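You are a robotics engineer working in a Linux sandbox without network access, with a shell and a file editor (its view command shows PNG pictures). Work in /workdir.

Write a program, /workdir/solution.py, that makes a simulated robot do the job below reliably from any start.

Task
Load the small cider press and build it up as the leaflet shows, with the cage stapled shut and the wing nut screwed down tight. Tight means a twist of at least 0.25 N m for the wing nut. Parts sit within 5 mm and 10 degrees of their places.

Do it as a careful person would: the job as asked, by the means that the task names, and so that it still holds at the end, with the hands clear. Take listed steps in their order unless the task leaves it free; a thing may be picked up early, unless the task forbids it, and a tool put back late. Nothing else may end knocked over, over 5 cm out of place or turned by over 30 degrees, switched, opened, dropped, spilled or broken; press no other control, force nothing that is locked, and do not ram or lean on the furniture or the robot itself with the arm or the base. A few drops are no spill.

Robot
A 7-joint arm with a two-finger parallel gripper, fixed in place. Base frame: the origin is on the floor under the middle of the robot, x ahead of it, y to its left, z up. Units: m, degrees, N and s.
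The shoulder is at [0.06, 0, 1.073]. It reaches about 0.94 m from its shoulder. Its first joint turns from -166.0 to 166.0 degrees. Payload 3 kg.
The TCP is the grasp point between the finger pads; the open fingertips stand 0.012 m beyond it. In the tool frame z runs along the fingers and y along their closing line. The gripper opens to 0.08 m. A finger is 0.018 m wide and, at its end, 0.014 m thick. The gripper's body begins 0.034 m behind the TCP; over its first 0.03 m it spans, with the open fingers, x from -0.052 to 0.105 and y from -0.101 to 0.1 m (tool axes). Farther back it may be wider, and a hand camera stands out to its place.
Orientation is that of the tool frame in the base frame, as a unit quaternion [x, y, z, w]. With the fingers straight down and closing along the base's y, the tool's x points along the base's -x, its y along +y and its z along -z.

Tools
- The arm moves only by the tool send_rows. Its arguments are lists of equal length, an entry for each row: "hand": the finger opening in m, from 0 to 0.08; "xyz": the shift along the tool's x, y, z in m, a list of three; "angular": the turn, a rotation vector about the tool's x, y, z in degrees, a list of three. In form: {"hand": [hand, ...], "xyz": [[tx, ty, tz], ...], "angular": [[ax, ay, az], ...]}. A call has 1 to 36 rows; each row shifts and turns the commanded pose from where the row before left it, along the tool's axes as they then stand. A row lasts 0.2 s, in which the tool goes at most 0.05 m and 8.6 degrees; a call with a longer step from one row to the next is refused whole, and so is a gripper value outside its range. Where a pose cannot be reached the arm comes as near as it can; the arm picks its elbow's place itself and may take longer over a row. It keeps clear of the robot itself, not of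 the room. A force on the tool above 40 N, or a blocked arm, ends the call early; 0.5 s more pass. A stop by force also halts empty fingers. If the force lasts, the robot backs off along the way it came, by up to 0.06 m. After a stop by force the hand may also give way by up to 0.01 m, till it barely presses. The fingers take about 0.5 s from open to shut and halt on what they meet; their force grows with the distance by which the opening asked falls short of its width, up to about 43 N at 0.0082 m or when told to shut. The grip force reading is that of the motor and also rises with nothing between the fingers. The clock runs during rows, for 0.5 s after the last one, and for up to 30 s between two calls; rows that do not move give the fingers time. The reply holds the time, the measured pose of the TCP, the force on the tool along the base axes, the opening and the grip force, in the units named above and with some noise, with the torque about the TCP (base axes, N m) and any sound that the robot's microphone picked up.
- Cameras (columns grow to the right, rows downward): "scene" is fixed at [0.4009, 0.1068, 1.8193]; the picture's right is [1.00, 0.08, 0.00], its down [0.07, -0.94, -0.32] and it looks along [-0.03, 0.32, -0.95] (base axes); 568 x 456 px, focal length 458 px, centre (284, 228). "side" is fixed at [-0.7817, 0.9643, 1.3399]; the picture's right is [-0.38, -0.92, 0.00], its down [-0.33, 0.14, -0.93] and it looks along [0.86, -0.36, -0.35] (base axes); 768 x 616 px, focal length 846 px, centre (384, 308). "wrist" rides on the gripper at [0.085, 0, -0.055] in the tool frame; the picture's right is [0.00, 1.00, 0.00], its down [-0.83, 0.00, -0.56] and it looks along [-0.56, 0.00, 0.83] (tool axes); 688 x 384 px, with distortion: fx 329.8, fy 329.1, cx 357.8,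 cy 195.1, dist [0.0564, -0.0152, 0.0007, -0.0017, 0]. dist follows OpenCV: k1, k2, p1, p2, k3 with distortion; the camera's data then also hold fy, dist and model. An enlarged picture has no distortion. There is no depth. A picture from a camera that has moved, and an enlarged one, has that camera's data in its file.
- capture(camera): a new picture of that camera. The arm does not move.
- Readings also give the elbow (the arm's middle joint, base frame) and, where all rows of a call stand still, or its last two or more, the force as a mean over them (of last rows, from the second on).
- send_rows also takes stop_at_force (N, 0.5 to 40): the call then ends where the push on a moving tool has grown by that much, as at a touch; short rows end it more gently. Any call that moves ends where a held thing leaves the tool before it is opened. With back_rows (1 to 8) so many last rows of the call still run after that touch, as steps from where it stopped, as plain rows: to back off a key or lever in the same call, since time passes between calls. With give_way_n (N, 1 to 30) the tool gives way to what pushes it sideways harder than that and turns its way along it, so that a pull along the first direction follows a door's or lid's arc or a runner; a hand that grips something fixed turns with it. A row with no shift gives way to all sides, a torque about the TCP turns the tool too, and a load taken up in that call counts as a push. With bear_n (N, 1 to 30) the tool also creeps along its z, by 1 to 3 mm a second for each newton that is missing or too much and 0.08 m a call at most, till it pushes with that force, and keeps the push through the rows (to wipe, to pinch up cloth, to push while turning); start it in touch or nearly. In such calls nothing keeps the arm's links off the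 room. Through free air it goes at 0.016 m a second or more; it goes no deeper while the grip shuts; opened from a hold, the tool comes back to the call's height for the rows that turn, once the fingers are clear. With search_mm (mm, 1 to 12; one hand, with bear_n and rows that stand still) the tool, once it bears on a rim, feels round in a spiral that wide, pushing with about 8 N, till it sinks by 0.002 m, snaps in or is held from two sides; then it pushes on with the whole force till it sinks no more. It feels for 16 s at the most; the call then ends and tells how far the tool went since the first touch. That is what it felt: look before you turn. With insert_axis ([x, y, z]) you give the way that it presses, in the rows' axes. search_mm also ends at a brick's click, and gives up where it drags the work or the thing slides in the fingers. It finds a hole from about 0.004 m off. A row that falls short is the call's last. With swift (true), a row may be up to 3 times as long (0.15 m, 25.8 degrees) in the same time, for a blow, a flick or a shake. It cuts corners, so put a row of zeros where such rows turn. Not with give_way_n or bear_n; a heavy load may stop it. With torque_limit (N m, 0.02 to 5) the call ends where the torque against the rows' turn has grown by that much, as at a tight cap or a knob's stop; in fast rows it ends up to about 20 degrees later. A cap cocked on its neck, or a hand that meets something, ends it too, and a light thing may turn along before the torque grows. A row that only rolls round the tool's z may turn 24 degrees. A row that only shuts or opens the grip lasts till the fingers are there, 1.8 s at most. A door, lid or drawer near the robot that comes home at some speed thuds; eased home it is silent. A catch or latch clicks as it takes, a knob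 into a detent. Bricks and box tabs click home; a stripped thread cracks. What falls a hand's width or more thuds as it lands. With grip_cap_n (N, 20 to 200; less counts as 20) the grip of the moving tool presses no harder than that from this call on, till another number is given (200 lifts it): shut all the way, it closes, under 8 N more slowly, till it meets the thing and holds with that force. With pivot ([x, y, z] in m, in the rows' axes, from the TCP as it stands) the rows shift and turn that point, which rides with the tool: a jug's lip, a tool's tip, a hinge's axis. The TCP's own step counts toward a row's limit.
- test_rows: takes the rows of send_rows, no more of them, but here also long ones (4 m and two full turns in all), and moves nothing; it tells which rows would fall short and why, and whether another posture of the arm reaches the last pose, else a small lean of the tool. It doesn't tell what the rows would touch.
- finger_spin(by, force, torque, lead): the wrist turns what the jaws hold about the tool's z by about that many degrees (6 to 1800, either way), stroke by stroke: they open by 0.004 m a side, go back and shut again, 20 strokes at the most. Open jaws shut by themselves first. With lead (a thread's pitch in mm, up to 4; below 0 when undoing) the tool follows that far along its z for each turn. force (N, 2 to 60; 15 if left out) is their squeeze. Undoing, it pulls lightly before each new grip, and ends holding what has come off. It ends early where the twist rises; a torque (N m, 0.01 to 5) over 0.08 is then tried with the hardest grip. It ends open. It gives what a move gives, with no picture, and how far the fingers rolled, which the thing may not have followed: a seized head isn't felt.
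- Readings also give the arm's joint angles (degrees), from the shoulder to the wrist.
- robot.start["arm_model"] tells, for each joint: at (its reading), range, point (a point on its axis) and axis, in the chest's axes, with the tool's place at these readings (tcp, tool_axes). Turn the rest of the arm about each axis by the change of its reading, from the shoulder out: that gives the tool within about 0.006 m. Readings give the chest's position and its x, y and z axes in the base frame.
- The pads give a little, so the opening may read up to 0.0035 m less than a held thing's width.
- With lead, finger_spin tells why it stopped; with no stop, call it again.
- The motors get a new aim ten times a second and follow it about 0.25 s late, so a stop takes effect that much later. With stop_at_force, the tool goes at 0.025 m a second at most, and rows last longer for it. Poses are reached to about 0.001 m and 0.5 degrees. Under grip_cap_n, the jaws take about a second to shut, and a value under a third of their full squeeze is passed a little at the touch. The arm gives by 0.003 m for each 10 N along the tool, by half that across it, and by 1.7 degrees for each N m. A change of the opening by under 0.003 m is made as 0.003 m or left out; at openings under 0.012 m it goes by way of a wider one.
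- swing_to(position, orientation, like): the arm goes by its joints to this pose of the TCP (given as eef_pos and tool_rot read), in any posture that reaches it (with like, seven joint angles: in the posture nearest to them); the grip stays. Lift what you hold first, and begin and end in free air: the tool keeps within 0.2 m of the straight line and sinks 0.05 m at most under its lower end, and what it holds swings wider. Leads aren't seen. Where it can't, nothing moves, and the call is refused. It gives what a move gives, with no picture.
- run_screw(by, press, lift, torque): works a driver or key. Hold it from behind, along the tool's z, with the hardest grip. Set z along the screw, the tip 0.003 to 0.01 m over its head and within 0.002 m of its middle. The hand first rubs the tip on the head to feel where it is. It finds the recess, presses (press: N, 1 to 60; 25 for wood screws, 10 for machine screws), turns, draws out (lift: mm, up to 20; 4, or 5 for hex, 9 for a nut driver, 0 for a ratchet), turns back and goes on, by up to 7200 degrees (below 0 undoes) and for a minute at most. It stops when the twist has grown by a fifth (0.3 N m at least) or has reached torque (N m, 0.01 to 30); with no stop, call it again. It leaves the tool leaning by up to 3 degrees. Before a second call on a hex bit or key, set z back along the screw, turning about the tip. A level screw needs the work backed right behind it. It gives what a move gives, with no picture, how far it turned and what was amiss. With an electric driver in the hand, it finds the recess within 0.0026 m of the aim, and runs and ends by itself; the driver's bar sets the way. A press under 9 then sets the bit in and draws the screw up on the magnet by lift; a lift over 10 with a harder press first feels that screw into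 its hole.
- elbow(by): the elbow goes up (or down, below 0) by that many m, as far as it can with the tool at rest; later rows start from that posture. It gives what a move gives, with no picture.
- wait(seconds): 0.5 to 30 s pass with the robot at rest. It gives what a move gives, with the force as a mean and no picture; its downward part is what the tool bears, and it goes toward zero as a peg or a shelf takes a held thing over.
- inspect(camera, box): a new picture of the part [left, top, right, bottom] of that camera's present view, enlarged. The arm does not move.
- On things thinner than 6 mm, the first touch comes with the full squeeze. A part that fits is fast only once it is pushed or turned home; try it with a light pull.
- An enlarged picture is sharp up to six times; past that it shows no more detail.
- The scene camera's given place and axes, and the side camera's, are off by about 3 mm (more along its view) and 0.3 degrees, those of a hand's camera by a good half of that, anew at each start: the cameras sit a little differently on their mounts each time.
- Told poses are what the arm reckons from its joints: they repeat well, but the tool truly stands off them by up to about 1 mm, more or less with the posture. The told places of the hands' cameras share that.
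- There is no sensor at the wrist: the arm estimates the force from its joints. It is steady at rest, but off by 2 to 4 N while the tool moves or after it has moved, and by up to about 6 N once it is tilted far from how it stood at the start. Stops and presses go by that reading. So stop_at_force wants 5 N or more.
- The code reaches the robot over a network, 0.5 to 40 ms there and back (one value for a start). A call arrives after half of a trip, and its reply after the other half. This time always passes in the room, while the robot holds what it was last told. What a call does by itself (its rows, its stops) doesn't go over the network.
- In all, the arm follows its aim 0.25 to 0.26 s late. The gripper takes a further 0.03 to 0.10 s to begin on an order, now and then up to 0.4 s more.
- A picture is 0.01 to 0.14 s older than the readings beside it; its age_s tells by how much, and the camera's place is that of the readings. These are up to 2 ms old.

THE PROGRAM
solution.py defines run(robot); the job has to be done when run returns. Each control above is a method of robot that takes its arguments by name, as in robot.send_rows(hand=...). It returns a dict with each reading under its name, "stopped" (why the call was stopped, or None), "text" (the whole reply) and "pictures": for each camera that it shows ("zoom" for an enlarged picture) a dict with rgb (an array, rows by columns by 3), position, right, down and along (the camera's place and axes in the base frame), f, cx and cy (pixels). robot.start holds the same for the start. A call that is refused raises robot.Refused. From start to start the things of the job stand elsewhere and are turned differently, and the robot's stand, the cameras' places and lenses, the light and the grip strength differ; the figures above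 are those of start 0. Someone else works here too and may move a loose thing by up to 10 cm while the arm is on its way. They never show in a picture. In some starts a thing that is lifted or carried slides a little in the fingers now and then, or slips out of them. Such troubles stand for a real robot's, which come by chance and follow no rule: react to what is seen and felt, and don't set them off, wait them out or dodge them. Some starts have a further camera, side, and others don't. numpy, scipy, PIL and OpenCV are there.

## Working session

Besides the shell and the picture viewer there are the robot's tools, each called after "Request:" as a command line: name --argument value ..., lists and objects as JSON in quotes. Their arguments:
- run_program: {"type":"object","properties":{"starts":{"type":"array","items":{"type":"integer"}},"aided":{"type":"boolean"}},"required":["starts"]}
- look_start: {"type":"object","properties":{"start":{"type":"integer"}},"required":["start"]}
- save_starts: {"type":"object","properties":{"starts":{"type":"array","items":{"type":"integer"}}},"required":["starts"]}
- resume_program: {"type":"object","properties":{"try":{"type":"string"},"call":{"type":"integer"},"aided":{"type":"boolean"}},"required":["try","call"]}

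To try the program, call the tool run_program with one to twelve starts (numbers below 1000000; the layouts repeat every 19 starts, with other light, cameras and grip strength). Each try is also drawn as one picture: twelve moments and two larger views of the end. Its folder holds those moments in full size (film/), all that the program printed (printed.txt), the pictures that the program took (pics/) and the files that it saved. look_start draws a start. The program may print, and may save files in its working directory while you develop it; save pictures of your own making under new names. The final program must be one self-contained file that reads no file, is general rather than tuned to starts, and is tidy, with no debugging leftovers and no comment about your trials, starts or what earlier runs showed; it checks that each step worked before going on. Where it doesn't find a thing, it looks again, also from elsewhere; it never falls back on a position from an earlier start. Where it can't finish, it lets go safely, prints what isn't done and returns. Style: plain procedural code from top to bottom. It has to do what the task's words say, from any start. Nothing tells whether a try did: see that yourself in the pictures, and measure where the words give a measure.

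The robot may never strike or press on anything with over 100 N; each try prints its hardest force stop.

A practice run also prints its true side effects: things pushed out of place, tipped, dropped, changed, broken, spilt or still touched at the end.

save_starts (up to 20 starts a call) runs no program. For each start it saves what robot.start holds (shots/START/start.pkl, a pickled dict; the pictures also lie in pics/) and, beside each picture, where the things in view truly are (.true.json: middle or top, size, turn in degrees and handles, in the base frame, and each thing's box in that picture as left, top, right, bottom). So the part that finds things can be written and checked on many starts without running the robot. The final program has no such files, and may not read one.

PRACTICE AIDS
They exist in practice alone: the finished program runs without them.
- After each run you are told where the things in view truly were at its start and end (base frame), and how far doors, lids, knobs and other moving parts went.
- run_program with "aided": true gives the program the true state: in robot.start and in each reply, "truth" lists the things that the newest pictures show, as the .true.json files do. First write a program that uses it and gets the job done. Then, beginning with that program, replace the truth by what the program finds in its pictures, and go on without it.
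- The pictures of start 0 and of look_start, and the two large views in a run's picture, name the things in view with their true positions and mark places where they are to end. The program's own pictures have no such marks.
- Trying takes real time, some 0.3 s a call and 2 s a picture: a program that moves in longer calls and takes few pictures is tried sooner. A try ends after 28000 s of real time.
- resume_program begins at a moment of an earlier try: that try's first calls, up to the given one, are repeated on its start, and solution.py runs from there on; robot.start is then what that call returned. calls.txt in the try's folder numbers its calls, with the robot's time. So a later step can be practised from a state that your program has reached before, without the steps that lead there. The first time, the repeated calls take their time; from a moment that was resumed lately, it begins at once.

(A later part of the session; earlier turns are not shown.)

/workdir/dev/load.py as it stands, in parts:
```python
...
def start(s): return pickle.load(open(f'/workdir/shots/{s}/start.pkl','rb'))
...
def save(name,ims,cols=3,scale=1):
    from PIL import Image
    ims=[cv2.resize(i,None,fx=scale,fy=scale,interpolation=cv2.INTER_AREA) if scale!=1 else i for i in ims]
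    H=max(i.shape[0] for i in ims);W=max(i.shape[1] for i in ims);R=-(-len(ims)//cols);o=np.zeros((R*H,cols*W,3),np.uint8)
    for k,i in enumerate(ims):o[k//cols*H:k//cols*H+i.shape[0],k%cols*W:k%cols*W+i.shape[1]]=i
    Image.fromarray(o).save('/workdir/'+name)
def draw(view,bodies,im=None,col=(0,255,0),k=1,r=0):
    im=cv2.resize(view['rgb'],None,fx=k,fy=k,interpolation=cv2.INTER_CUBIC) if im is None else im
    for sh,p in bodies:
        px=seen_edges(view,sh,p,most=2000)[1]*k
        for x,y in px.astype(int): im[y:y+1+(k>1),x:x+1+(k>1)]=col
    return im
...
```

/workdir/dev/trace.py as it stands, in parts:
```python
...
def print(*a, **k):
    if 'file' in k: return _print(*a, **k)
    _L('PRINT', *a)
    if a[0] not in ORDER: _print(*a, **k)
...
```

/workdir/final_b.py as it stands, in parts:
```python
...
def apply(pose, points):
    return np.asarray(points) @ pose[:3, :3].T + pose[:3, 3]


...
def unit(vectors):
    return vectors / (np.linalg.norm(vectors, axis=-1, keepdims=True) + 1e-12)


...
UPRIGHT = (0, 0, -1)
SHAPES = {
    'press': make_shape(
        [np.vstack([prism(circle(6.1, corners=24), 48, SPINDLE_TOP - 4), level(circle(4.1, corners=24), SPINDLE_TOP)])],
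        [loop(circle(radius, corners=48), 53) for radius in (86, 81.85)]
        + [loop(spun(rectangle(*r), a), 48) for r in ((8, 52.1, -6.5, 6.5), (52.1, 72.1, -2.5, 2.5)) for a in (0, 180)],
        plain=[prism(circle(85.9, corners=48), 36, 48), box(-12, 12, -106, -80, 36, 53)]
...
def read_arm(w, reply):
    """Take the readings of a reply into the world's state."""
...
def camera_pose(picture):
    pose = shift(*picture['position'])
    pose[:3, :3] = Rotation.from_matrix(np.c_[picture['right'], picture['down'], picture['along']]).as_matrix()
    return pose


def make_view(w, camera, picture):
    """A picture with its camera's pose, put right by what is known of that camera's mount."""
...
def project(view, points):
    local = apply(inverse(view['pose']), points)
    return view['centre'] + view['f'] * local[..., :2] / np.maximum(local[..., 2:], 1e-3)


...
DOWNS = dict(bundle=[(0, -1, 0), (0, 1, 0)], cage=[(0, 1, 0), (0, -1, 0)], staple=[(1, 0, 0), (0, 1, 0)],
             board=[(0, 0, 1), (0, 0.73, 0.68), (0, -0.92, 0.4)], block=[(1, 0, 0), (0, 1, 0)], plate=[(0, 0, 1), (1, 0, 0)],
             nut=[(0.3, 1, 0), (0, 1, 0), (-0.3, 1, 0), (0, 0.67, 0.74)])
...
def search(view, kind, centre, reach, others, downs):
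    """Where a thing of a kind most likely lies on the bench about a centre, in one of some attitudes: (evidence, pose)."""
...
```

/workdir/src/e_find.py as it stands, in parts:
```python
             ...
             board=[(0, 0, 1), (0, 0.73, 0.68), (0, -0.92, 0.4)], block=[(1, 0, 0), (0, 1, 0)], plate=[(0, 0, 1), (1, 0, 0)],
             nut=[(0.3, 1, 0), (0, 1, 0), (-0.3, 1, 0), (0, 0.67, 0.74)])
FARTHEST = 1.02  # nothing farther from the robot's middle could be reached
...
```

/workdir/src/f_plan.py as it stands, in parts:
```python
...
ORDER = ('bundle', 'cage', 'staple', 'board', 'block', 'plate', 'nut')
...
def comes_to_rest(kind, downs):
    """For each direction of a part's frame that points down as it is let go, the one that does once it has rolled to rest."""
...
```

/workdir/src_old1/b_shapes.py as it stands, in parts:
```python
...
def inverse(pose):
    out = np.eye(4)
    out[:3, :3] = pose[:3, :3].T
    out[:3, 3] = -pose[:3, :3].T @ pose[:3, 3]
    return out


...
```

```bash
cd /workdir && cat src/d_vision.py; grep -n "nut" -A6 src/b_shapes.py | head -50
```

```text
# ---------------------------------------------------------------- pictures

def camera_pose(picture):
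    pose = shift(*picture['position'])
    pose[:3, :3] = Rotation.from_matrix(np.c_[picture['right'], picture['down'], picture['along']]).as_matrix()
    return pose


def make_view(w, camera, picture):
    """A picture with its camera's pose, put right by what is known of that camera's mount."""
    told = camera_pose(picture)
    view = dict(camera=camera, told=told, pose=told @ w['mount_error'][camera], f=picture['f'],
                centre=np.array([picture['cx'], picture['cy']]), rgb=picture['rgb'], hand=[],
                log=cv2.GaussianBlur(np.log(picture['rgb'].astype(np.float32) + 15), (0, 0), 0.7))
    if camera == 'wrist':
        view['tool'] = told @ inverse(w['mount'])
        view['hand'] = fingers(view['tool'], w['width'])
    return view


def project(view, points):
    local = apply(inverse(view['pose']), points)
    return view['centre'] + view['f'] * local[..., :2] / np.maximum(local[..., 2:], 1e-3)


def on_level(view, pixels, z):
    """Where the rays through some pixels meet the level z."""
    flat = (np.atleast_2d(pixels) - view['centre']) / view['f']
    rays = np.c_[flat, np.ones(len(flat))] @ view['pose'][:3, :3].T
    return view['pose'][:3, 3] + rays * (z - view['pose'][2, 3]) / np.minimum(rays[:, 2:], -1e-3)


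def in_picture(view, pixels, border=3):
    return ((pixels > border) & (pixels < np.array(view['rgb'].shape[1::-1]) - border)).all(-1)


def enlarge(w, camera, centre, width):
    """A new picture of a part of a camera's view, so many pixels wide."""
    size = np.array(w['lens'][camera]['rgb'].shape[1::-1])
    span = size * np.clip(width / size[0], 1 / 6, 1)
    corner = np.clip(centre - span / 2, 0, size - span)
    reply = w['robot'].inspect(camera=camera, box=[int(round(v)) for v in (*corner, *(corner + span))])
    return make_view(w, camera, reply['pictures']['zoom'])


def wrist_view(w, points=None, border=25):
    """A picture from the wrist, enlarged about some points if given."""
    lens = w['lens']['wrist']
    size = np.array(lens['rgb'].shape[1::-1])
    if points is None:
        return enlarge(w, 'wrist', size / 2, size[0])
    whole = dict(pose=w['tool'] @ w['mount'], f=lens['f'], centre=np.array([lens['cx'], lens['cy']]))
    pixels = np.clip(project(whole, points), 0, size)
    low, high = pixels.min(0) - border, pixels.max(0) + border
    return enlarge(w, 'wrist', (low + high) / 2, ((high - low) / size).max() * size[0])


def scene_view(w, points):
    """One sharp picture of the part of the scene camera's view that holds the points, joined from enlarged ones."""
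    lens = w['lens']['scene']
    size = np.array(lens['rgb'].shape[1::-1])
    whole = dict(pose=camera_pose(lens), f=lens['f'], centre=np.array([lens['cx'], lens['cy']]))
    pixels = np.clip(project(whole, points), 0, size)
    low, high = pixels.min(0), pixels.max(0)
    scale = (lens['position'][2] - BENCH) / lens['f'] / MM
    span = size / scale
    centre = (whole['centre'] - low) * scale
    joined = np.zeros((*((high - low) * scale).astype(int)[::-1], 3), np.uint8)
    columns, rows = (np.linspace(a + s / 2, b - s / 2, int(np.ceil((b - a) / (0.96 * s)))) for a, b, s in zip(low, high, span))
    for x in columns:
        for y in rows:
            tile = enlarge(w, 'scene', np.array([x, y]), span[0])
            k = lens['f'] * scale / tile['f']
            warp = np.c_[k * np.eye(2), centre - 0.5 - k * (tile['centre'] - 0.5)]
            cv2.warpAffine(tile['rgb'], warp, joined.shape[1::-1], joined, borderMode=cv2.BORDER_TRANSPARENT)
    return make_view(w, 'scene', dict(lens, rgb=joined, f=lens['f'] * scale, cx=centre[0], cy=centre[1]))


# ---------------------------------------------------------------- fitting shapes to edges

def hidden(points, eye, shape, pose):
    """Which points a shape hides from the eye."""
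    back = inverse(pose)
    points, eye = apply(back, points), apply(back, eye)
    rays = unit(eye - points)
    near = np.linalg.norm(np.cross(shape['middle'] - points, rays), axis=1) < shape['radius']
    out = np.zeros(len(points), bool)
    if near.any():
        slope = rays[near] @ shape['planes'][:, :3].T
        slope[np.abs(slope) < 1e-9] = 1e-9
        meet = -(points[near] @ shape['planes'][:, :3].T + shape['planes'][:, 3] + 1e-4) / slope
        enter = np.maximum.reduceat(np.where(slope < 0, meet, 0), shape['first'], axis=1)
        leave = np.minimum.reduceat(np.where(slope > 0, meet, 9), shape['first'], axis=1)
        out[near] = (np.maximum(enter, 0) < np.minimum(leave, np.linalg.norm(eye - points[near], axis=1)[:, None])).any(1)
    return out


def seen_edges(view, shape, pose, others=(), most=700):
    """The edge samples of a shape that a view shows: points, pixels, normals in the picture, and which lie on an outline."""
    eye = view['pose'][:3, 3]
    rays = unit(apply(inverse(pose), eye) - shape['points'])
    left, right = (shape['left'] * rays).sum(1) > 0, (shape['right'] * rays).sum(1) > 0
    index = np.flatnonzero(((left ^ right) | (shape['sharp'] & left)) & (np.abs((shape['along'] * rays).sum(1)) < 0.9))
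    index = index[in_picture(view, project(view, apply(pose, shape['points'][index])))]
    index = index[::1 + len(index) // most]
    for other, other_pose in [(shape, pose), *others]:
        index = index[~hidden(apply(pose, shape['points'][index]), eye, other, other_pose)]
    points = apply(pose, shape['points'][index])
    pixels = project(view, points)
    along = unit(project(view, points + 1e-4 * shape['along'][index] @ pose[:3, :3].T) - pixels)
    return points, pixels, along[:, ::-1] * [-1, 1], (left ^ right)[index]


def nearest_edges(view, pixels, normals, spread):
    """Along each normal, the offset to the picture's nearest strong edge, and its strength from 0 to 1."""
    offsets = np.arange(-2.5 * spread - 1, 2.5 * spread + 1.01, 0.5)
    profile = 0
    for aside in (-1.5, 0, 1.5):
        places = (pixels + aside * normals[:, ::-1] * [-1, 1] - 0.5)[:, None] + offsets[:, None] * normals[:, None]
        profile = profile + cv2.remap(view['log'], places.astype(np.float32), None, cv2.INTER_LINEAR, borderMode=cv2.BORDER_REPLICATE) / 3
    slope = np.linalg.norm(profile[:, 2:] - profile[:, :-2], axis=2)
    before, here, after = slope[:, :-2], slope[:, 1:-1], slope[:, 2:]
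    offsets = offsets[2:-2] + 0.25 * (before - after) / np.minimum(before - 2 * here + after, -1e-6)
    peaks = here * ((here >= before) & (here > after))
    best = np.arange(len(pixels)), (peaks ** 2 / (peaks ** 2 + 0.15 ** 2) * np.exp(-0.5 * (offsets / spread) ** 2)).argmax(1)
    return offsets[best] * (peaks[best] > 0), peaks[best] ** 2 / (peaks[best] ** 2 + 0.06 ** 2)


def pixels_per_mm(view, point):
    return view['f'] * MM / np.linalg.norm(point - view['pose'][:3, 3])


def edge_terms(view, shape, pose, others, spread):
    """Edge points, the pixels that each goes along its normal per m that it moves, its offset and its weight."""
    points, pixels, normals, _ = seen_edges(view, shape, pose, others)
    if not len(points):
        return points, points, np.zeros(0), np.zeros(0)
    spread = max(1.3, spread * pixels_per_mm(view, points.mean(0)))
    offsets, strength = nearest_edges(view, pixels, normals, spread)
    local = apply(inverse(view['pose']), points)
    slopes = np.c_[normals, -(normals * local[:, :2]).sum(1) / local[:, 2]] * view['f'] / local[:, 2:]
    return points, slopes @ view['pose'][:3, :3].T, offsets, strength / (1 + (2 * offsets / spread) ** 2)


def motion_terms(points, slopes, frame):
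    """Pixels per mm of shift and per degree of turn about the axes of a frame."""
    axes = frame[:3, :3]
    return np.c_[slopes @ axes * MM, np.radians(np.cross(points - frame[:3, 3], slopes) @ axes)]


def nudge(change):
    return shift(*(change[:3] * MM)) @ turn(*change[3:])


ON_BENCH = np.array([30, 30, 0.01, 0.01, 0.01, 30])
SPREADS = (3, 2, 1.5, 1, 0.7, 0.5, 0.5)


def fit_motion(view, bodies, frame, freedom, others=(), spreads=SPREADS):
    """The motion that lays some bodies together on to the edges of a picture.

    The freedom tells how far they may shift (mm) and turn (degrees) along the
    axes of the frame, and the spreads how far (mm) edges are sought in each round.
    """
    motion, total, stiffness = np.eye(4), np.zeros(6), 4 / np.asarray(freedom, float) ** 2
    for spread in spreads:
        matrix, vector = np.diag(stiffness), -stiffness * total
        moved = [(shape, motion @ pose) for shape, pose in bodies]
        for i, (shape, pose) in enumerate(moved):
            points, slopes, offsets, weights = edge_terms(view, shape, pose, [*moved[:i], *moved[i + 1:], *others, *view['hand']], spread)
            terms = motion_terms(points, slopes, motion @ frame)
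            matrix, vector = matrix + terms.T @ (terms * weights[:, None]), vector + terms.T @ (weights * offsets)
        change = np.linalg.solve(matrix, vector) * (1.3 if spread > 1 else 1)
        motion, total = motion @ frame @ nudge(change) @ inverse(frame), total + change
    return motion


def fit(view, shape, pose, others=(), freedom=None, spreads=SPREADS):
    """The pose near a given one at which a shape lies on the edges of a picture."""
    if freedom is None:
        freedom = ON_BENCH + np.array([0, 0, 0.2, 2, 2, 0]) * (shape is SHAPES['nut'] and tilt_of(pose) > 20)
    return fit_motion(view, [(shape, pose)], shift(*apply(pose, shape['middle'])), freedom, others, spreads) @ pose


def edge_support(view, shape, pose, others=()):
    """From 0 to 1, how well a picture bears out a shape's outlines at a pose."""
    points, pixels, normals, outline = seen_edges(view, shape, pose, [*others, *view['hand']])
    if not outline.any():
        return 0.0
    tolerance = max(1.3, 0.6 * pixels_per_mm(view, points.mean(0)))
    offsets, strength = nearest_edges(view, pixels[outline], normals[outline], 1.5 * tolerance)
    return float((strength * np.exp(-0.5 * (offsets / tolerance) ** 2)).sum() / max(outline.sum(), 40))


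def calibrate(views, press):
    """Fit the error of a camera's mount together with the place of the press. Returns both."""
    error, total = np.eye(4), np.zeros(12)
    stiffness = 10 / np.array([2, 2, 2, 0.2, 0.2, 0.2, *ON_BENCH]) ** 2
    for spread in (6, 5, 4, 3, 3, 2, 2, 1.5, 1.5, 1, 1, 1, 0.7, 0.7):
        matrix, vector = np.diag(stiffness), -stiffness * total
        for view in views:
            view['pose'] = view['told'] @ error
            points, slopes, offsets, weights = edge_terms(view, SHAPES['press'], press, view['hand'], spread)
            terms = np.c_[-motion_terms(points, slopes, view['pose']), motion_terms(points, slopes, press)]
            matrix, vector = matrix + terms.T @ (terms * weights[:, None]), vector + terms.T @ (weights * offsets)
        change = np.linalg.solve(matrix, vector)
        error, press, total = error @ nudge(change[:6]), press @ nudge(change[6:]), total + change
    return error, press
177:    'nut': make_shape([prism(circle(13), 0, 20), rounded(11, 29, -4, 4, 7.5, 30, 3), rounded(-29, -11, -4, 4, 7.5, 30, 3)],
178-                      [loop(circle(6.3), 20)], step=1, crease=60),
179-}
180-
181-# The gripper in the tool frame: body, the box and the camera on it, and the last link. A finger is given at no opening.
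182-HAND = make_shape([
183-    np.vstack([box(-15.5, 15.5, -92, 92, -35, -34), box(-18, 18, -101, 101, -102, -42), prism(circle(32, corners=12), -110, -92)]),
```

```bash
cd /workdir && sed -n 60,135p src/b_shapes.py; sed -n 60,398p src/f_plan.py
```

```text
    return np.c_[x + radius * np.cos(angles), y + radius * np.sin(angles)]


def rectangle(x0, x1, y0, y1):
    return np.array([[x0, y0], [x1, y0], [x1, y1], [x0, y1]], float)


def half_moon(radius, flat):
    first = np.arcsin(flat / radius)
    angles = np.linspace(first, np.pi - first, 17)
    return radius * np.c_[np.cos(angles), np.sin(angles)]


def spun(outline, angle):
    return outline @ turn(z=angle)[:2, :2].T


def level(outline, z):
    return np.c_[outline, np.full(len(outline), z)]


def prism(outline, z0, z1):
    return np.vstack([level(outline, z0), level(outline, z1)])


def box(x0, x1, y0, y1, z0, z1):
    return prism(rectangle(x0, x1, y0, y1), z0, z1)


def loop(outline, z):
    """A closed line drawn on a level face."""
    return level(np.vstack([outline, outline[:1]]), z)


def make_shape(solids, lines=(), hoops=(), plain=(), step=1.5, crease=35):
    """Face planes and edge samples of the convex hulls of some point sets.

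    An edge between faces that meet at less than the crease angle shows only
    as an outline. Lines are edges drawn on faces that look up, and hoops are
    edges drawn on faces that look away from the z axis. Plain solids show no edges.
    """
    edges, planes = [], []
    solids, shown = [*solids, *plain], len(solids)
    for number, points in enumerate(solids):
        hull = ConvexHull(points * MM)
        normals = hull.equations[:, :3]
        planes.append(np.unique(hull.equations.round(6), axis=0))
        for i, (corners, neighbours) in enumerate(zip(hull.simplices, hull.neighbors)):
            for k, j in enumerate(neighbours):
                bend = normals[i] @ normals[j]
                if i < j and bend < 0.99995 and number < shown:
                    a, b = hull.points[np.delete(corners, k)]
                    edges.append((a, b, normals[i], normals[j], bend < np.cos(np.radians(crease))))
    up = np.array([0.0, 0.0, 1.0])
    for line in lines:
        edges += [(a * MM, b * MM, up, -up, True) for a, b in zip(line[:-1], line[1:])]
    for line in hoops:
        edges += [(a * MM, b * MM, *[unit((a + b) * [1, 1, 0])] * 2, True) for a, b in zip(line[:-1], line[1:])]
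    a, b, left, right, sharp = map(np.array, zip(*edges))
    counts = np.maximum(1, np.round(np.linalg.norm(b - a, axis=1) / (step * MM))).astype(int)
    edge = np.repeat(np.arange(len(edges)), counts)
    share = np.concatenate([(np.arange(n) + 0.5) / n for n in counts])
    points = a[edge] + share[:, None] * (b - a)[edge]
    corners = np.vstack(solids) * MM
    cells = np.unique((points / (3 * MM)).round(), axis=0, return_index=True)[1]
    low, high = corners.min(0), corners.max(0)
    return dict(points=points, along=unit(b - a)[edge], left=left[edge], right=right[edge], sharp=sharp[edge],
                solids=[s * MM for s in solids], corners=corners, probes=np.vstack([corners, points[cells]]),
                planes=np.vstack(planes), first=np.cumsum([0] + [len(p) for p in planes[:-1]]),
                low=low, high=high, middle=(low + high) / 2, radius=np.linalg.norm(high - low) / 2)


def rounded(x0, x1, y0, y1, z0, z1, r):
    """A box with its edges rounded off."""
    sets = [(r, r, 0), (r, 0, r), (0, r, r), (r, 0.3 * r, 0.3 * r), (0.3 * r, r, 0.3 * r), (0.3 * r, 0.3 * r, r)]
    return np.vstack([box(x0 + a, x1 - a, y0 + b, y1 - b, z0 + c, z1 - c) for a, b, c in sets])
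    x, z = PLACES[kind]
    return [w['press']['pose'] @ turn(z=180 * side) @ shift(x * MM, 0, z * MM) for side in range(COUNTS[kind])]


def free_places(w, kind):
    taken = [middle_of(thing) for thing in w['things'] if thing['kind'] == kind and thing.get('placed')]
    return [place for place in places_of(w, kind)
            if all(np.linalg.norm(apply(place, SHAPES[kind]['middle']) - point) > 0.015 for point in taken)]


def loose(w, kinds=ORDER):
    return [thing for thing in w['things'] if thing['kind'] in kinds and not thing.get('placed')]


def in_press(w, thing):
    return np.linalg.norm((middle_of(thing) - w['press']['pose'][:3, 3])[:2]) < 0.082


def on_bench(w, thing):
    return not in_press(w, thing) and (thing['kind'] != 'staple' or fallen(thing))


def twins(kind, pose):
    """The poses in which a part does the same in the press."""
    return [pose @ turn(z=angle) for angle in range(0, 360, 30 if kind in ('plate', 'nut') else SYMMETRY.get(kind, 360))]


def upright_grasps(kind):
    """The grasps of a standing part, in its frame. A long part should be seen along its longer side."""
    standing = resting(kind, UPRIGHT)
    for (point, yaw, width, cost), flip, lean in product(HOLDS[kind], (0, 180), LEANS):
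        pose = tool_pose(np.array(point) * MM, yaw + flip, lean)
        behind = max(0, (pose[:3, 3] - SHAPES[kind]['middle']) @ turn(z=yaw + flip)[:3, 0]) * dict(cage=1, block=0.2).get(kind, 0)
        yield dict(pose=pose, width=width * MM, lean=lean, pinch=False, spares=((0.014, 0), (0.006, 0.6)), release=standing, settled=standing,
                   later=0, cost=cost + abs(lean) / 70 + 0.15 * (lean < 0) + behind / 0.008)


def bench_room(tool, opening):
    """How much the hand at a pose has to spare above the bench."""
    return min(lowest([(HAND, tool)]) - 0.006, lowest(fingers(tool, opening)) - 0.0008)


def comes_to_rest(kind, downs):
    """For each direction of a part's frame that points down as it is let go, the one that does once it has rolled to rest."""
    arms = SHAPES[kind]['corners'] - np.array(BALANCE[kind]) * MM
    for _ in range(200):
        foot = arms[(downs @ arms.T).argmax(1)]
        downs = unit(downs - 0.02 * unit(foot - downs * (foot * downs).sum(1, keepdims=True)))
    return downs


def better_attitudes(kind, down):
    """The ways to let a fallen part go so that it surely comes upright, or at least lies handier than it does.

    Returns the directions that point down as it is let go, those that do at rest, and the costs. The first leaves it as it is.
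    """
    aims = unit(np.array([UPRIGHT, *HANDIER.get(kind, [])], float))
    handy = (aims @ down).max() > 0.85
    aims = aims[:0 if kind == 'bundle' else 1 if handy else None]
    heights, angles = np.linspace(-1, 1, 2000), 2.39996 * np.arange(2000)
    downs = np.vstack([aims, np.c_[np.sqrt(1 - heights ** 2)[:, None] * np.c_[np.cos(angles), np.sin(angles)], heights]])
    rests, found = comes_to_rest(kind, downs), [(down, down, NO_BETTER)]
    for number, aim in enumerate(aims):
        tilts = downs[(downs @ downs[rests @ aim < 0.95].T).max(1) < np.cos(0.13)]
        if number == 0 and kind == 'board':
            tilts = [unit(np.array(BOARD_TILT))] if handy else []
        found += [(new, aim, 2.0 * (number > 0) + np.linalg.norm(new - aim) * 2) for new in tilts]
    return map(np.array, zip(*found))


def roll_opening(kind, width):
    return width + (0.024 if kind == 'board' else 0.012)


def best_release(kind, pose, width, attitudes):
    """How best to set a fallen part down by a grasp: its pose as it is let go, its pose at rest, and the cost.

    Where the hand would meet the bench first, the part is let go a little above it. A bundle
    is stood on the bench's edge, for which its weight has to be well beyond the fingertips.
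    """
    beyond = apply(inverse(pose), np.array(BALANCE[kind]) * MM)[2] - FINGER['high'][2]
    if kind == 'bundle' and beyond > 0.012:
        return resting(kind, UPRIGHT), resting(kind, UPRIGHT), max(0, 0.018 - beyond) / 0.004
    downs, aims, costs = attitudes
    depths = [(apply(frame, shape['corners']) @ downs.T).max(0)
              for shape, frame in [(SHAPES[kind], np.eye(4))] + gripper(pose, roll_opening(kind, width))]
    falls = np.max([depths[0], depths[1] + 0.008, depths[2] + 0.004, depths[3] + 0.004], axis=0) - depths[0]
    leans = np.degrees(np.arccos(np.clip(downs @ pose[:3, 2], -1, 1)))
    costs = np.r_[costs[0], np.where((falls < 0.035) & (leans < 86), costs + falls / 0.015 + (leans / 60) ** 2, np.inf)[1:]]
    best = costs.argmin()
    release = resting(kind, downs[best])
    corners = apply(release, SHAPES[kind]['corners'])
    foot, aim = shift(*corners[corners[:, 2].argmin()]), release[:3, :3] @ aims[best]
    settled = foot @ turn(*unit(np.cross(aim, UPRIGHT)) * np.degrees(np.arccos(min(1, -aim[2])))) @ inverse(foot) @ release
    settled[2, 3] -= apply(settled, SHAPES[kind]['corners'])[:, 2].min()
    return raised(release, falls[best] * (best > 0)), settled, costs[best]


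def spare_openings(tool, width, part):
    """The (spare opening, cost) with which tilted fingers can come straight down round a part, the cheapest first."""
    found, hand_room = [], column_room([(HAND, tool)], [part], 0.001, 0.007)
    for spare, cost in ((0.014, 0), (0.026, 0.2), (0.006, 0.2)):
        room = column_room(fingers(tool, width + spare), [part], 0.001, 0.006)
        if min(room, hand_room) >= 0.001:
            found.append((spare, cost + (0.006 - room) / 0.006 + (0.007 - hand_room) / 0.004))
    return sorted(found, key=lambda f: f[1])


def fallen_grasps(kind, down):
    """The grasps of a fallen part, each with the best way to set it down again."""
    lying, attitudes = raised(resting(kind, down), BENCH), list(better_attitudes(kind, down))
    for (point, line, width), flip, lean in product(PINCHES[kind], (1, -1), LEANS):
        point, line = apply(lying, np.array(point) * MM), flip * lying[:3, :3] @ unit(np.array(line))
        if abs(line[2]) < 0.45:
            tool = tool_pose(point, np.degrees(np.arctan2(line[0], -line[1]))) @ turn(x=-np.degrees(np.arcsin(line[2])))
            tool = tool @ shift(z=min(0, bench_room(tool @ turn(y=lean), width * MM + 0.008) - 0.0008) / -tool[2, 2]) @ turn(y=lean)
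            x, _, z = apply(inverse(tool), point)
            spares = spare_openings(tool, width * MM, (SHAPES[kind], lying)) if abs(x) < 0.008 and z < 0.0095 else []
            if spares:
                pose = inverse(lying) @ tool
                release, settled, later = best_release(kind, pose, width * MM, attitudes)
                yield dict(pose=pose, width=width * MM, lean=lean, pinch=True, spares=spares, release=release, settled=settled, later=later,
                           cost=abs(lean) / 140 + np.hypot(x, z) / 0.015 + (180 - tilt_of(pose)) / 60 * (kind in ('staple', 'block')))


def grasps_of(w, thing):
    """The grasps of a part as it lies, the cheapest first."""
    kind, key = thing['kind'], (thing['kind'], *down_of(thing).round(1) * fallen(thing))
    if key not in w['grasps']:
        grasps = fallen_grasps(kind, down_of(thing)) if fallen(thing) else upright_grasps(kind)
        grasps = [g for g in grasps if clearance(gripper(g['pose'], g['width'] + 0.005), [(SHAPES[kind], np.eye(4))]) > 0.0004]
        w['grasps'][key] = sorted(grasps, key=lambda grasp: grasp['cost'])
    return w['grasps'][key]


def column_room(bodies, obstacles, least, most):
    """The least gap, up to most, that some bodies have on a way straight up; it stops at one under the least."""
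    for height in (0, 0.02, 0.05, 0.09, 0.01, 0.035, 0.07, 0.12):
        most = clearance([(shape, raised(pose, height)) for shape, pose in bodies], obstacles, most)
        if most < least:
            break
    return most


def tightness(w, tool, opening, obstacles, least=0.0006):
    """0 where the arm has ample room to come straight down to a pose, more where it has less, and infinite where it can't.

    The fingers need the least room given.
    """
    if bench_room(tool, opening) < 0:
        return np.inf
    stretches = [wrist_distance(w['chain'], raised(tool, height)) for height in (0, 0.1, 0.2)]
    if max(stretches[:2]) > REACH:
        return np.inf
    hand_room = column_room([(HAND, tool)], obstacles, 0.003, 0.009)
    if hand_room < 0.003:
        return np.inf
    finger_room = column_room(fingers(tool, opening), obstacles, least, 0.003)
    joints = posture(w['chain'], tool)
    arm_room = 0 if joints is None else arm_clearance(w['chain'], joints, obstacles, 0.02)
    if finger_room < least or arm_room < 0.005:
        return np.inf
    above = posture(w['chain'], raised(tool, 0.07))
    if above is None or abs(above[6] - joints[6]) > 45:
        return np.inf
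    return ((0.009 - hand_room) / 0.004 + (0.003 - finger_room) / 0.002 + max(0, 0.0006 - finger_room) / 0.0007 + (0.02 - arm_room) / 0.01
            + max(0, max(stretches) - 0.69) / 0.03 + max(0, 25 - joints[5]) / 12 + max(0, abs(joints[6] + 45) - 140) / 30)


def way_out(w, thing, pose, tool, width):
    """The level shift that a part needs before it can be lifted straight up, or None."""
    if not on_bench(w, thing):
        return np.zeros(3)
    obstacles, part = obstacles_of(w, [thing]), [(SHAPES[thing['kind']], pose)]
    least = min(clearance([(part[0][0], raised(pose, 0.002))], obstacles, 0.002), 0.002) - 0.0005
    if column_room([(part[0][0], raised(pose, 0.004))], obstacles, least, 0.002) >= least:
        return np.zeros(3)
    outward = bearing_from(w['press']['pose'], apply(pose, part[0][0]['middle']))
    for length in (0.01, 0.02, 0.035):
        for angle in (0, 40, -40, 80, -80):
            aside = length * turn(z=outward + angle)[:3, 0]
            if max(wrist_distance(w['chain'], shift(*aside) @ raised(tool, height)) for height in (0, 0.1)) > REACH:
                continue
            ways = [[(shape, shift(*(share * aside + [0, 0, 0.002])) @ p) for shape, p in part + gripper(tool, width)] for share in (0.3, 0.65, 1)]
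            if all(clearance(bodies, obstacles, 0.002) >= least for bodies in ways) and column_room(ways[-1], obstacles, 0.003, 0.003) >= 0.003:
                return aside
    return None


def bearing_from(pose, point):
    return np.degrees(np.arctan2(point[1] - pose[1, 3], point[0] - pose[0, 3]))


def gripped(thing, grasp, skew):
    """A part's pose once the fingers have closed on it, turning and tipping it by the two angles of the skew."""
    tool = thing['pose'] @ grasp['pose']
    tip = turn(*skew[1] * np.cross(tool[:3, 1], [0, 0, 1]))
    return shift(*tool[:3, 3]) @ turn(z=skew[0]) @ tip @ shift(*-tool[:3, 3]) @ thing['pose']


def tool_for(pick):
    tool = gripped(pick['thing'], pick['grasp'], pick['skew']) @ pick['grasp']['pose']
    return raised(tool, max(0, -bench_room(tool, pick['opening'])))


def cost_of_skew(skew):
    return abs(skew[0]) / 12 + abs(skew[1]) / 3


def pick_option(w, thing, grasp, skew=(0, 0)):
    """How to pick a part up by a grasp, or None."""
    tool = gripped(thing, grasp, skew) @ grasp['pose']
    if wrist_distance(w['chain'], tool) > REACH:
        return None
    pose, obstacles = gripped(thing, grasp, (skew[0], 0)), obstacles_of(w, [thing])
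    angle = np.radians(abs(skew[0]) + abs(skew[1]))
    for spare, cost in grasp['spares']:
        opening = max(grasp['width'] / np.cos(angle) + 0.02 * np.tan(angle) + spare, 0.014)
        if opening > 0.08 or clearance(gripper(tool, opening), [body(thing)], 0.002) < 0.0003:
            continue
        cost += tightness(w, tool, opening, obstacles) + cost_of_skew(skew)
        swept = [(SHAPES[thing['kind']], gripped(thing, grasp, (share * skew[0], 0))) for share in (0.33, 0.67, 1) if skew[0]]
        if np.isfinite(cost) and clearance(swept, obstacles, 0.002) >= 0.002:
            aside = way_out(w, thing, pose, tool, grasp['width'])
            if aside is not None:
                return dict(thing=thing, grasp=grasp, skew=skew, opening=opening, aside=aside, cost=cost + grasp['cost'])
    return None


def release_opening(width):
    return max(width + 0.004, 0.013)


def set_down_pose(w, kind, place):
    """Where a part is let go: a little off the tray's rib. The second bundle leaves room for a finger beside the first."""
    offset = dict(bundle=0.8, cage=0.7, board=0.5).get(kind, 0) * MM
    for first in w['things']:
        if kind == first['kind'] == 'bundle' and first.get('placed'):
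            ends = apply(inverse(place) @ first['pose'], [[-0.025, 0, 0], [0.025, 0, 0]])
            offset = np.clip(0.0032 + ends[:, 1].max(), 0.001, 0.005)
    return place @ shift(y=offset)


def cost_of_placing(w, thing, grasp, goal):
    """How tight it is to put a part at a goal in the press by a grasp. The fingers may just touch its neighbours as they open."""
    kind, obstacles, opening = thing['kind'], obstacles_of(w, [thing]), release_opening(grasp['width'])
    pose = set_down_pose(w, kind, goal)
    cost = tightness(w, pose @ grasp['pose'], opening, obstacles, -0.001)
    aside = pose @ shift(y=WAYS_IN[kind][0][1] * MM, z=min(WAYS_IN[kind][0][2], 25) * MM)
    return max(cost, tightness(w, aside @ grasp['pose'], grasp['width'], obstacles)) if np.isfinite(cost) else cost


def best_goal(w, thing, grasp, places, start):
    """The cheapest (cost, goal) at which a part, coming from the tool pose start, can be put into one of the places."""
    kind, best = thing['kind'], (np.inf, None)
    for goal in (twin for place in places for twin in twins(kind, place)):
        cost = cost_of_placing(w, thing, grasp, goal)
        if cost < best[0]:
            tool = set_down_pose(w, kind, goal) @ grasp['pose']
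            turning = abs(state_of(w['chain'], tool, posture(w['chain'], tool))[3] - start[3]) / PER_DEGREE
            cost += turning / 600 + turning ** 2 * abs(grasp['lean']) / 1.5e6
            best = min(best, (cost, goal), key=lambda b: b[0])
    return best


def plan_direct(w, things, places, skews=((0, 0),)):
    """The best way to take one of some parts straight to one of the places, or None."""
    best, choices = None, [(skew, grasp, thing) for thing in things for skew in skews[:1 if fallen(thing) else None]
                           for grasp in grasps_of(w, thing) if tilt_of(grasp['pose']) > 105]
    for skew, grasp, thing in sorted(choices, key=lambda c: cost_of_skew(c[0]) + c[1]['cost']):
        if best and grasp['cost'] + cost_of_skew(skew) + 0.3 >= best['cost']:
            break
        pick = pick_option(w, thing, grasp, skew)
        if pick and (best is None or pick['cost'] < best['cost']):
            tool = tool_for(pick)
            pick['cost'] += best_goal(w, thing, grasp, places, state_of(w['chain'], tool, posture(w['chain'], tool)))[0]
            if pick['cost'] < (best['cost'] if best else np.inf):
                best = pick
    return best


def best_pick(w, thing, enough=0.0):
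    """The best way to pick a part up and set it down elsewhere, or None; the search ends at one that costs no more than enough."""
    best = None
    for skew, grasp in product(TURNS[:5] if fallen(thing) else TIPS[:5] + TURNS[1:], grasps_of(w, thing)):
        if best is None or enough < best['cost'] > grasp['cost'] + grasp['later'] + cost_of_skew(skew):
            pick = pick_option(w, thing, grasp, skew)
            if pick and (best is None or pick['cost'] + grasp['later'] < best['cost']):
                best = dict(pick, cost=pick['cost'] + grasp['later'])
    return best


def best_placings(w, thing, places):
    """The few cheapest (cost, grasp) for putting a part into the press, or for righting it, wherever it comes from."""
    found, goals = [], [twin for place in places for twin in twins(thing['kind'], place)[::3 if thing['kind'] in ('plate', 'nut') else 1]]
    for grasp in grasps_of(w, thing):
        if len(found) > 3 and grasp['cost'] > found[3][0]:
            break
        costs = [cost_of_placing(w, thing, grasp, goal) for goal in goals if tilt_of(grasp['pose']) > 105]
        cost = grasp['cost'] + min(*costs, np.inf, 3 + grasp['later'] if fallen(thing) and grasp['later'] < NO_BETTER else np.inf)
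        if np.isfinite(cost):
            found = sorted(found + [(cost, grasp)], key=lambda f: f[0])
    return [(cost, grasp) for cost, grasp in found[:4] if cost < found[0][0] + 1]


def built_up_to(w, kind):
    """The world as it will be when it is the turn of a kind of part."""
    done = ORDER[:ORDER.index(kind)]
    things = [thing for thing in w['things'] if thing['kind'] not in done]
    return dict(w, things=things + [dict(kind=k, pose=place, placed=True) for k in done for place in places_of(w, k)])


def hangs_over(tool):
    """Whether the hand at a pose reaches below the bench's top."""
    return lowest([(HAND, tool)]) < -0.04


def spot_at_edge(w, thing, grasp):
    """A free pose on the bench's front edge for a bundle that is held by its top and bottom, with the level hand beyond the edge; or None."""
    obstacles, best = obstacles_of(w, [thing]), (np.inf, None)
    for x, roll in product(np.arange(-0.55, 0.56, 0.025), (0, 180)):
        tool = w['press']['pose'] @ shift(x, -w['edge'] - 0.022, SHAPES['bundle']['middle'][2]) @ turn(x=-90) @ turn(z=roll)
        spot = tool @ inverse(grasp['pose'])
        room = clearance([(SHAPES['bundle'], spot)], obstacles, 0.07)
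        if room > 0.035 and np.linalg.norm(apply(tool, [0, 0, -0.207])[:2]) > 0.4 and posture(w['chain'], tool) is not None:
            cost = tightness(w, raised(tool, 0.09), grasp['width'], obstacles) + (0.07 - room) / 0.02
            best = min(best, (cost + 2 * np.linalg.norm(tool[:3, 3] - middle_of(thing)), spot), key=lambda b: b[0])
    return best[1]


def spot_on_bench(w, thing, grasp):
    """A free pose on the bench at which a part can be set down by a grasp, and from which it is well taken on; or None."""
    kind, shape, chain = thing['kind'], SHAPES[thing['kind']], w['chain']
    rest, settled = grasp['release'], grasp['settled']
    if hangs_over(raised(rest, BENCH) @ grasp['pose']):
        return spot_at_edge(w, thing, grasp)
    later, obstacles = built_up_to(w, kind), obstacles_of(w, [thing])
    later['things'] = [other for other in later['things'] if other is not thing]
    placings = best_placings(later, dict(kind=kind, pose=settled), free_places(w, kind))
```

```bash
cd /workdir && cat > dev/t49.py <<'E'
exec(open('/workdir/dev/load.py').read())
from PIL import Image
def run_views(d):
    calls=[l.split() for l in open(d+'/calls.txt')]
    ins=[int(c[0]) for c in calls if c[3]=='inspect']
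    return dict(zip(ins,sorted(glob.glob(d+'/pics/*_zoom.png'))))
def pview(f,width=0.068):
    p=json.load(open(f[:-3]+'json')); p={k:np.array(v) if isinstance(v,list) else v for k,v in p.items()}; p['rgb']=np.array(Image.open(f).convert('RGB'))
    st=start(0); w=dict(mount_error=dict(wrist=np.eye(4)),width=width); read_arm(w,st); w['width']=width
    w['mount']=inverse(w['tool'])@camera_pose(st['pictures']['wrist'])
    return make_view(w,'wrist',p)
if __name__=='__main__':
    m=run_views('runs/067_start104'); ims=[]
    for c,wd in ((322,.03),(338,.068),(328,.068),(330,.068),(373,.036),(492,.068)):
        v=pview(m[c],wd); out=[]
        for down in [UPRIGHT,(0,0,1)]+DOWNS['nut']:
            e,p=search(v,'nut',np.array([.84,.2,.74]),.15,[],[down]); out.append((e,p))
        print(c,[round(e,2) for e,p in out], [np.round(apply(p,SHAPES['nut']['middle']),3) for e,p in out[:2] if p is not None])
        for e,p in out[:2]:
            if p is not None:
                im=draw(v,[(SHAPES['nut'],p)],k=2); x,y=(project(v,apply(p,SHAPES['nut']['middle']))*2).astype(int)
                ims.append(im[max(0,y-130):y+130,max(0,x-200):x+200])
    save('a.png',ims,4)
E
export OMP_NUM_THREADS=1 OPENBLAS_NUM_THREADS=1; python3 dev/t49.py
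```

```text
322 [0.73, 0.85, np.float32(0.43), np.float32(0.46), np.float32(0.5), 0.55] [array([0.83 , 0.205, 0.755]), array([0.826, 0.202, 0.755])]
338 [0.66, 0.87, 0.56, np.float32(0.55), 0.6, 0.58] [array([0.833, 0.204, 0.755]), array([0.827, 0.202, 0.755])]
328 [0.5, 0.82, 0.48, 0.47, np.float32(0.49), 0.56] [array([0.822, 0.204, 0.755]), array([0.827, 0.201, 0.755])]
330 [0.42, 0.8, 0.49, 0.43, 0.48, 0.57] [array([0.821, 0.204, 0.755]), array([0.827, 0.201, 0.755])]
373 [0.56, 0.81, np.float32(0.37), 0.37, np.float32(0.4), 0.47] [array([0.83 , 0.208, 0.755]), array([0.827, 0.202, 0.755])]
492 [0.43, 0.79, 0.51, 0.44, 0.47, 0.53] [array([0.82 , 0.204, 0.755]), array([0.826, 0.201, 0.755])]
```

```bash
cd /workdir; cp -r src src_old6; grep -n "def resting" -A14 src/*.py; grep -n "def fallen\b\|def fallen(" -A4 src/*.py;  grep -n "def down_of" -A4 src/*.py; cat > dev/t50.py <<'E'
exec(open('/workdir/dev/load.py').read())
rng=np.random.default_rng(0); D=unit(rng.normal(size=(3000,3)))
for kind in ORDER:
    R=D
    for _ in range(3): R=comes_to_rest(kind,R)
    known=[unit(np.array(d,float)) for d in [UPRIGHT]+DOWNS[kind]]
    if kind in('nut','block','staple'): known+= [k*[-1,-1,1] for k in known]
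    print(kind); left=np.ones(len(R),bool)
    while left.any():
        r=R[left][0]; m=left&(R@r>0.985); left&=~m; r=unit(R[m].mean(0))
        a=np.degrees(np.arccos(np.clip(max(k@r for k in known),-1,1)))
        if kind=='plate': a=min(abs(np.degrees(np.arccos(r[2])-np.arccos(k[2]))) for k in known)
        if m.mean()>0.003 and (a>8 or m.mean()>.1): print('   ',r.round(2),f'{m.mean():.3f}',f'nearest known {a:.0f}')
E
export OMP_NUM_THREADS=1 OPENBLAS_NUM_THREADS=1; python3 dev/t50.py
```

```text
src/b_shapes.py:209:def resting(kind, down):
src/b_shapes.py-210-    """The pose of a part that lies on the level 0, with its middle over the origin and a direction of its frame pointing down."""
src/b_shapes.py-211-    down, shape = unit(np.add(down, [1e-6, 0, 0])), SHAPES[kind]
src/b_shapes.py-212-    pose = turn(*unit(np.cross(down, [0, 0, -1])) * np.degrees(np.arccos(-down[2])))
src/b_shapes.py-213-    return shift(*-apply(pose, shape['middle'])[:2], -apply(pose, shape['corners'])[:, 2].min()) @ pose
src/b_shapes.py-214-
src/b_shapes.py-215-
src/b_shapes.py-216-def down_of(thing):
src/b_shapes.py-217-    return -thing['pose'][2, :3]
src/b_shapes.py-218-
src/b_shapes.py-219-
src/b_shapes.py-220-def fallen(thing):
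src/b_shapes.py-221-    return bool(tilt_of(thing['pose']) > 20)
src/b_shapes.py-222-
src/b_shapes.py-223-
src/b_shapes.py:220:def fallen(thing):
src/b_shapes.py-221-    return bool(tilt_of(thing['pose']) > 20)
src/b_shapes.py-222-
src/b_shapes.py-223-
src/b_shapes.py-224-def gap_to_points(shape, points, most):
src/b_shapes.py:216:def down_of(thing):
src/b_shapes.py-217-    return -thing['pose'][2, :3]
src/b_shapes.py-218-
src/b_shapes.py-219-
src/b_shapes.py-220-def fallen(thing):
bundle
    [0.   0.01 1.  ] 0.148 nearest known 90
    [-0. -1. -0.] 0.308 nearest known 0
    [-0.  1. -0.] 0.419 nearest known 0
    [ 0.    0.01 -1.  ] 0.125 nearest known 0
cage
    [0.   0.01 1.  ] 0.150 nearest known 90
    [-0.   -1.   -0.02] 0.264 nearest known 1
    [ 0.  1. -0.] 0.486 nearest known 0
    [-0.    0.01 -1.  ] 0.100 nearest known 0
staple
    [ 1.  0. -0.] 0.440 nearest known 0
    [-1. -0. -0.] 0.452 nearest known 0
    [0. 0. 1.] 0.036 nearest known 90
board
    [ 0.   -0.91  0.41] 0.191 nearest known 1
    [-0.    0.01 -1.  ] 0.303 nearest known 0
    [ 0. -1.  0.] 0.084 nearest known 23
    [-0.    0.73  0.68] 0.327 nearest known 0
block
    [0. 0. 1.] 0.226 nearest known 90
    [ 1. -0.  0.] 0.258 nearest known 0
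    [-1. -0.  0.] 0.260 nearest known 0
    [-0. -0. -1.] 0.211 nearest known 0
    [0.92 0.01 0.4 ] 0.004 nearest known 23
plate
    [ 0. -0.  1.] 0.491 nearest known 0
    [ 0. -0. -1.] 0.370 nearest known 0
nut
    [-0.   -0.68  0.73] 0.107 nearest known 1
    [0.29 0.96 0.  ] 0.118 nearest known 0
    [-0.29 -0.96 -0.  ] 0.123 nearest known 0
    [ 0. -0. -1.] 0.200 nearest known 0
    [ 0.29 -0.96 -0.  ] 0.122 nearest known 0
    [-0.    0.68  0.73] 0.103 nearest known 1
    [-1. -0. -0.] 0.004 nearest known 73
    [-0.29  0.96 -0.  ] 0.120 nearest known 0
    [-0.  0.  1.] 0.015 nearest known 42
```

```bash
cd /workdir && python3 - <<'E'
import sys
sys.path.insert(0,'dev'); from ed import sub
sub('e_find.py',"nut=[(0.3, 1, 0), (0, 1, 0), (-0.3, 1, 0), (0, 0.67, 0.74)])","nut=[(0.3, 1, 0), (0, 1, 0), (-0.3, 1, 0), (0, 0.67, 0.74), (0, 0, 1)])")
E
ls dev/x_*; cat dev/t48.py; cat dev/t38.py; cat dev/x_slip.py
```

```text
dev/x_drag.py
dev/x_drop.py
dev/x_edge.py
dev/x_elbow.py
dev/x_nopress.py
dev/x_screw.py
dev/x_slip.py
dev/x_tip.py
dev/x_window.py
# Monte Carlo of the recovery planner for parts that land close to the press
_src=open('/workdir/dev/t38.py').read()
exec(_src.split("if __name__=='__main__':\n    import os")[0])
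import os
KINDS=os.environ.get('KINDS','cage staple staple staple board board block block plate nut').split()
def case(n):
    rng=np.random.default_rng(n);w=world(n%19);kind=str(rng.choice(KINDS))
    w=built_up_to(w,kind);w.update(doubts=3,dropped=True);ts=loose(w,[kind]);i=rng.integers(len(ts));t=ts[i]
    if len(ts)>1: ts[1-i].update(pose=places_of(w,kind)[rng.integers(2)],placed=True)
    P=w['press']['pose'];a=middle_of(t)[:2];goal=apply(free_places(w,kind)[0],SHAPES[kind]['middle'])
    first=bearing_from(P,a);last=first if kind in('plate','nut') else bearing_from(P,goal);sh=SHAPES[kind]
    down=UPRIGHT if kind!='staple' and rng.random()<.35 else DOWNS[kind][rng.integers(len(DOWNS[kind]))]
    while True:
        p=P[:2,3]+rng.uniform(.085,.15)*turn(z=first+rng.random()**.5*wrap(last-first)+rng.normal(0,20))[:2,0]
        t['pose']=shift(*p,BENCH)@turn(z=rng.uniform(0,360))@resting(kind,down)
        if clearance([(sh,raised(t['pose'],.001))],obstacles_of(w,[t]))>0:break
    return w,t,rng
def one(n):
    w,t,rng=case(n);w.update(it=t,rng=rng);LOG.clear();t0=time.time();d=down_of(t).round(1);m=apply(inverse(w['press']['pose']),middle_of(t));r=bearing(w['chain'],middle_of(t))[1];first=t['pose']
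    try:
        for _ in range(10):
            if t.get('placed'):break
            next_step(w,t['kind'])
    except RuntimeError as e: LOG.append('ERR')
    except Exception as e:
        import traceback;LOG.append('CRASH '+traceback.format_exc()[-300:])
    ok=bool(t.get('placed'))
    if not ok: save('mc/%d.png'%n,[cv2.putText(plan_picture(w,[((SHAPES[t['kind']],first),(255,170,0)),(body(t),(255,0,0))],300,.5),str(n),(5,20),0,.6,(0,0,0),1)],1)
    return ok,len(LOG),'%d %s %s at %s d %.0f r %.2f %s %.0fs'%(n,t['kind'],d,(m[:2]*1000).round(),np.hypot(*m[:2])*1000,r,' '.join(LOG),time.time()-t0),t['kind']
if __name__=='__main__':
    ns=range(*map(int,sys.argv[1].split(':'))) if ':' in sys.argv[1] else list(map(int,sys.argv[1:]))
    R=Pool(2).map(one,ns,1)
    print('ok',sum(r[0] for r in R),'of',len(R),'steps',np.bincount([r[1] for r in R if r[0]]),{k:'%d/%d'%(sum(r[0] for r in R if r[3]==k),sum(r[3]==k for r in R)) for k in set(KINDS)})
    for r in R:
        if not r[0] or r[1]>5 or len(R)<30: print('ok  ' if r[0] else 'FAIL',r[2])
    bad=[n for n,r in zip(ns,R) if not r[0]][:24]
    if bad: save('a.png',[cv2.imread('/workdir/mc/%d.png'%n)[...,::-1] for n in bad],6)
exec(open('/workdir/dev/t37.py').read().split("if __name__=='__main__':\n  ims")[0])
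from multiprocessing import Pool
def case(n):
    rng=np.random.default_rng(n);w=world(n%19);kind=rng.choice([k for k in ORDER for _ in range(COUNTS[k])])
    w=built_up_to(w,kind);w.update(doubts=0,dropped=True);ts=loose(w,[kind]);i=rng.integers(len(ts));t=ts[i]
    if len(ts)>1: ts[1-i].update(pose=places_of(w,kind)[rng.integers(2)],placed=True)
    P=w['press']['pose'];a=middle_of(t)[:2];goal=apply(free_places(w,kind)[0],SHAPES[kind]['middle'])
    first=bearing_from(P,a);last=first if kind in('plate','nut') else bearing_from(P,goal);r0=np.linalg.norm(a-P[:2,3]);sh=SHAPES[kind]
    down=UPRIGHT if kind!='staple' and rng.random()<.35 else DOWNS[kind][rng.integers(len(DOWNS[kind]))]
    while True:
        u=rng.random()**.8;p=P[:2,3]+(r0+u*(.1-r0))*turn(z=first+u*u*wrap(last-first))[:2,0]+rng.normal(0,.01+u*dict(bundle=.035,cage=.025).get(kind,.06),2)
        t['pose']=shift(*p,BENCH)@turn(z=rng.uniform(0,360))@resting(kind,down)
        if np.linalg.norm(p-P[:2,3])>.1 and clearance([(sh,raised(t['pose'],.001))],obstacles_of(w,[t]))>0 and apply(inverse(P),[*p,0])[1]>-.22:break
    return w,t,rng
LOG=[]
def shift_part(w,pick,spot=None):
    t=pick['thing'];g=pick['grasp']
    if spot is None: t.update(pose=free_places(w,t['kind'])[0],placed=True);LOG.append('in');return
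    t['moves']=t.get('moves',0)+1;LOG.append('mv'+('' if t is w['it'] else ':'+t['kind']))
    t['pose']=spot@inverse(g['release'])@g['settled']
    if t['kind']=='bundle' and t['pose'][2,2]<-.9: t['pose']=t['pose']@shift(z=.062)@turn(y=180)
    t['pose']=raised(t['pose'],-lowest([body(t)]))
def travel(w,g): return True
def move(w,poses,*a,**k): w['aim']=poses[-1];return True
def rise(*a): return True
def set_fingers(*a,**k): pass
_plan=plan_slide
def plan_slide(w,t):
    p=_plan(w,t)
    if p is not None:
        d=p[1];d=d-.006*unit(d);c=shift(*middle_of(t));LOG.append(('drag%d' if p[2] else 'push%d')%(np.linalg.norm(d)*100+.5))
        for k in range(30):
            s=1-k/29;q=shift(*d+s*w['rng'].normal(0,.1*np.linalg.norm(d),3)*[1,1,0])@c@turn(z=s*w['rng'].normal(0,25))@inverse(c)@t['pose']
            if clearance([(SHAPES[t['kind']],raised(q,.001))],obstacles_of(w,[t]))>0:break
        t['pose']=q
    return p
def one(n):
    w,t,rng=case(n);w.update(it=t,rng=rng);LOG.clear();t0=time.time();d=down_of(t).round(1);m=apply(inverse(w['press']['pose']),middle_of(t));r=bearing(w['chain'],middle_of(t))[1];first=t['pose']
    try:
        for _ in range(14):
            if t.get('placed'):break
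            next_step(w,t['kind'])
    except RuntimeError as e: LOG.append('ERR')
    except Exception as e:
        import traceback;LOG.append('CRASH '+traceback.format_exc()[-300:])
    ok=bool(t.get('placed'))
    if not ok: save('mc/%d.png'%n,[cv2.putText(plan_picture(w,[((SHAPES[t['kind']],first),(255,170,0)),(body(t),(255,0,0))],360),str(n),(5,20),0,.6,(0,0,0),1)],1)
    return ok,len(LOG),'%d %s %s at %s r %.2f %s %.0fs'%(n,t['kind'],d,(m[:2]*1000).round(),r,' '.join(LOG),time.time()-t0)
if __name__=='__main__':
    import os;os.makedirs('/workdir/mc',exist_ok=True)
    ns=range(*map(int,sys.argv[1].split(':'))) if ':' in sys.argv[1] else list(map(int,sys.argv[1:]))
    R=Pool(os.cpu_count()).map(one,ns,1)
    print('ok',sum(r[0] for r in R),'of',len(R),'steps',np.bincount([r[1] for r in R if r[0]]))
    for r in R:
        if not r[0] or r[1]>5 or len(R)<30: print('ok  ' if r[0] else 'FAIL',r[2])
    bad=[n for n,r in zip(ns,R) if not r[0]][:16]
    if bad: save('a.png',[cv2.imread('/workdir/mc/%d.png'%n)[...,::-1] for n in bad],4)


# ---- development: let parts fall on the way, at a random row
_slip = dict(rng=None, armed=False)
_SLIP_P, _SLIP_KINDS = globals().get('SLIP_P', 0.5), globals().get('SLIP_KINDS', ORDER)
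_travel0, _send0, _pick0 = travel, send, pick_up
def pick_up(w, pick):
    if _slip['rng'] is None: _slip['rng'] = np.random.default_rng(int(abs(w['mount_error']['wrist'][0, 3]) * 1e9))
    ok = _pick0(w, pick); t = pick['thing']
    _slip['armed'] = ok and not t.get('tried') and t['kind'] in _SLIP_KINDS and _slip['rng'].random() < _SLIP_P
    if ok: t['tried'] = True
    return ok
def travel(w, goal):
    _slip['in'] = True
    try: return _travel0(w, goal)
    finally: _slip['in'] = False
def send(w, poses, opening=None, **k):
    if not (_slip['armed'] and _slip.get('in') and w['held'] and len(poses) > 4): return _send0(w, poses, opening, **k)
    _slip['armed'] = False; n = int(_slip['rng'].integers(1, len(poses) - 1)); t = w['held']
    if not _send0(w, poses[:n], opening, **k): return False
    m = apply(w['tool'] @ t['in_hand'], SHAPES[t['kind']]['middle'])
    _L('LAB drop', t['kind'], 'row', n, 'of', len(poses), 'from press %.0f' % (np.linalg.norm((m - w['press']['pose'][:3, 3])[:2]) / MM), 'height %.0f' % (lowest(carried(w, w['tool'])[3:]) / MM))
    _send0(w, poses[n:n + 1] * 2, min(.08, w['width'] + .014)); _send0(w, [w['aim']], 0)
    w['stopped'] = 'the held thing left the tool' if w['width'] < .004 else None
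    return not w['stopped'] and _send0(w, poses[n + 1:], opening, **k)
def screw_down(w, nut):
    nut['placed'] = True; _L('LAB nut on spindle')
```

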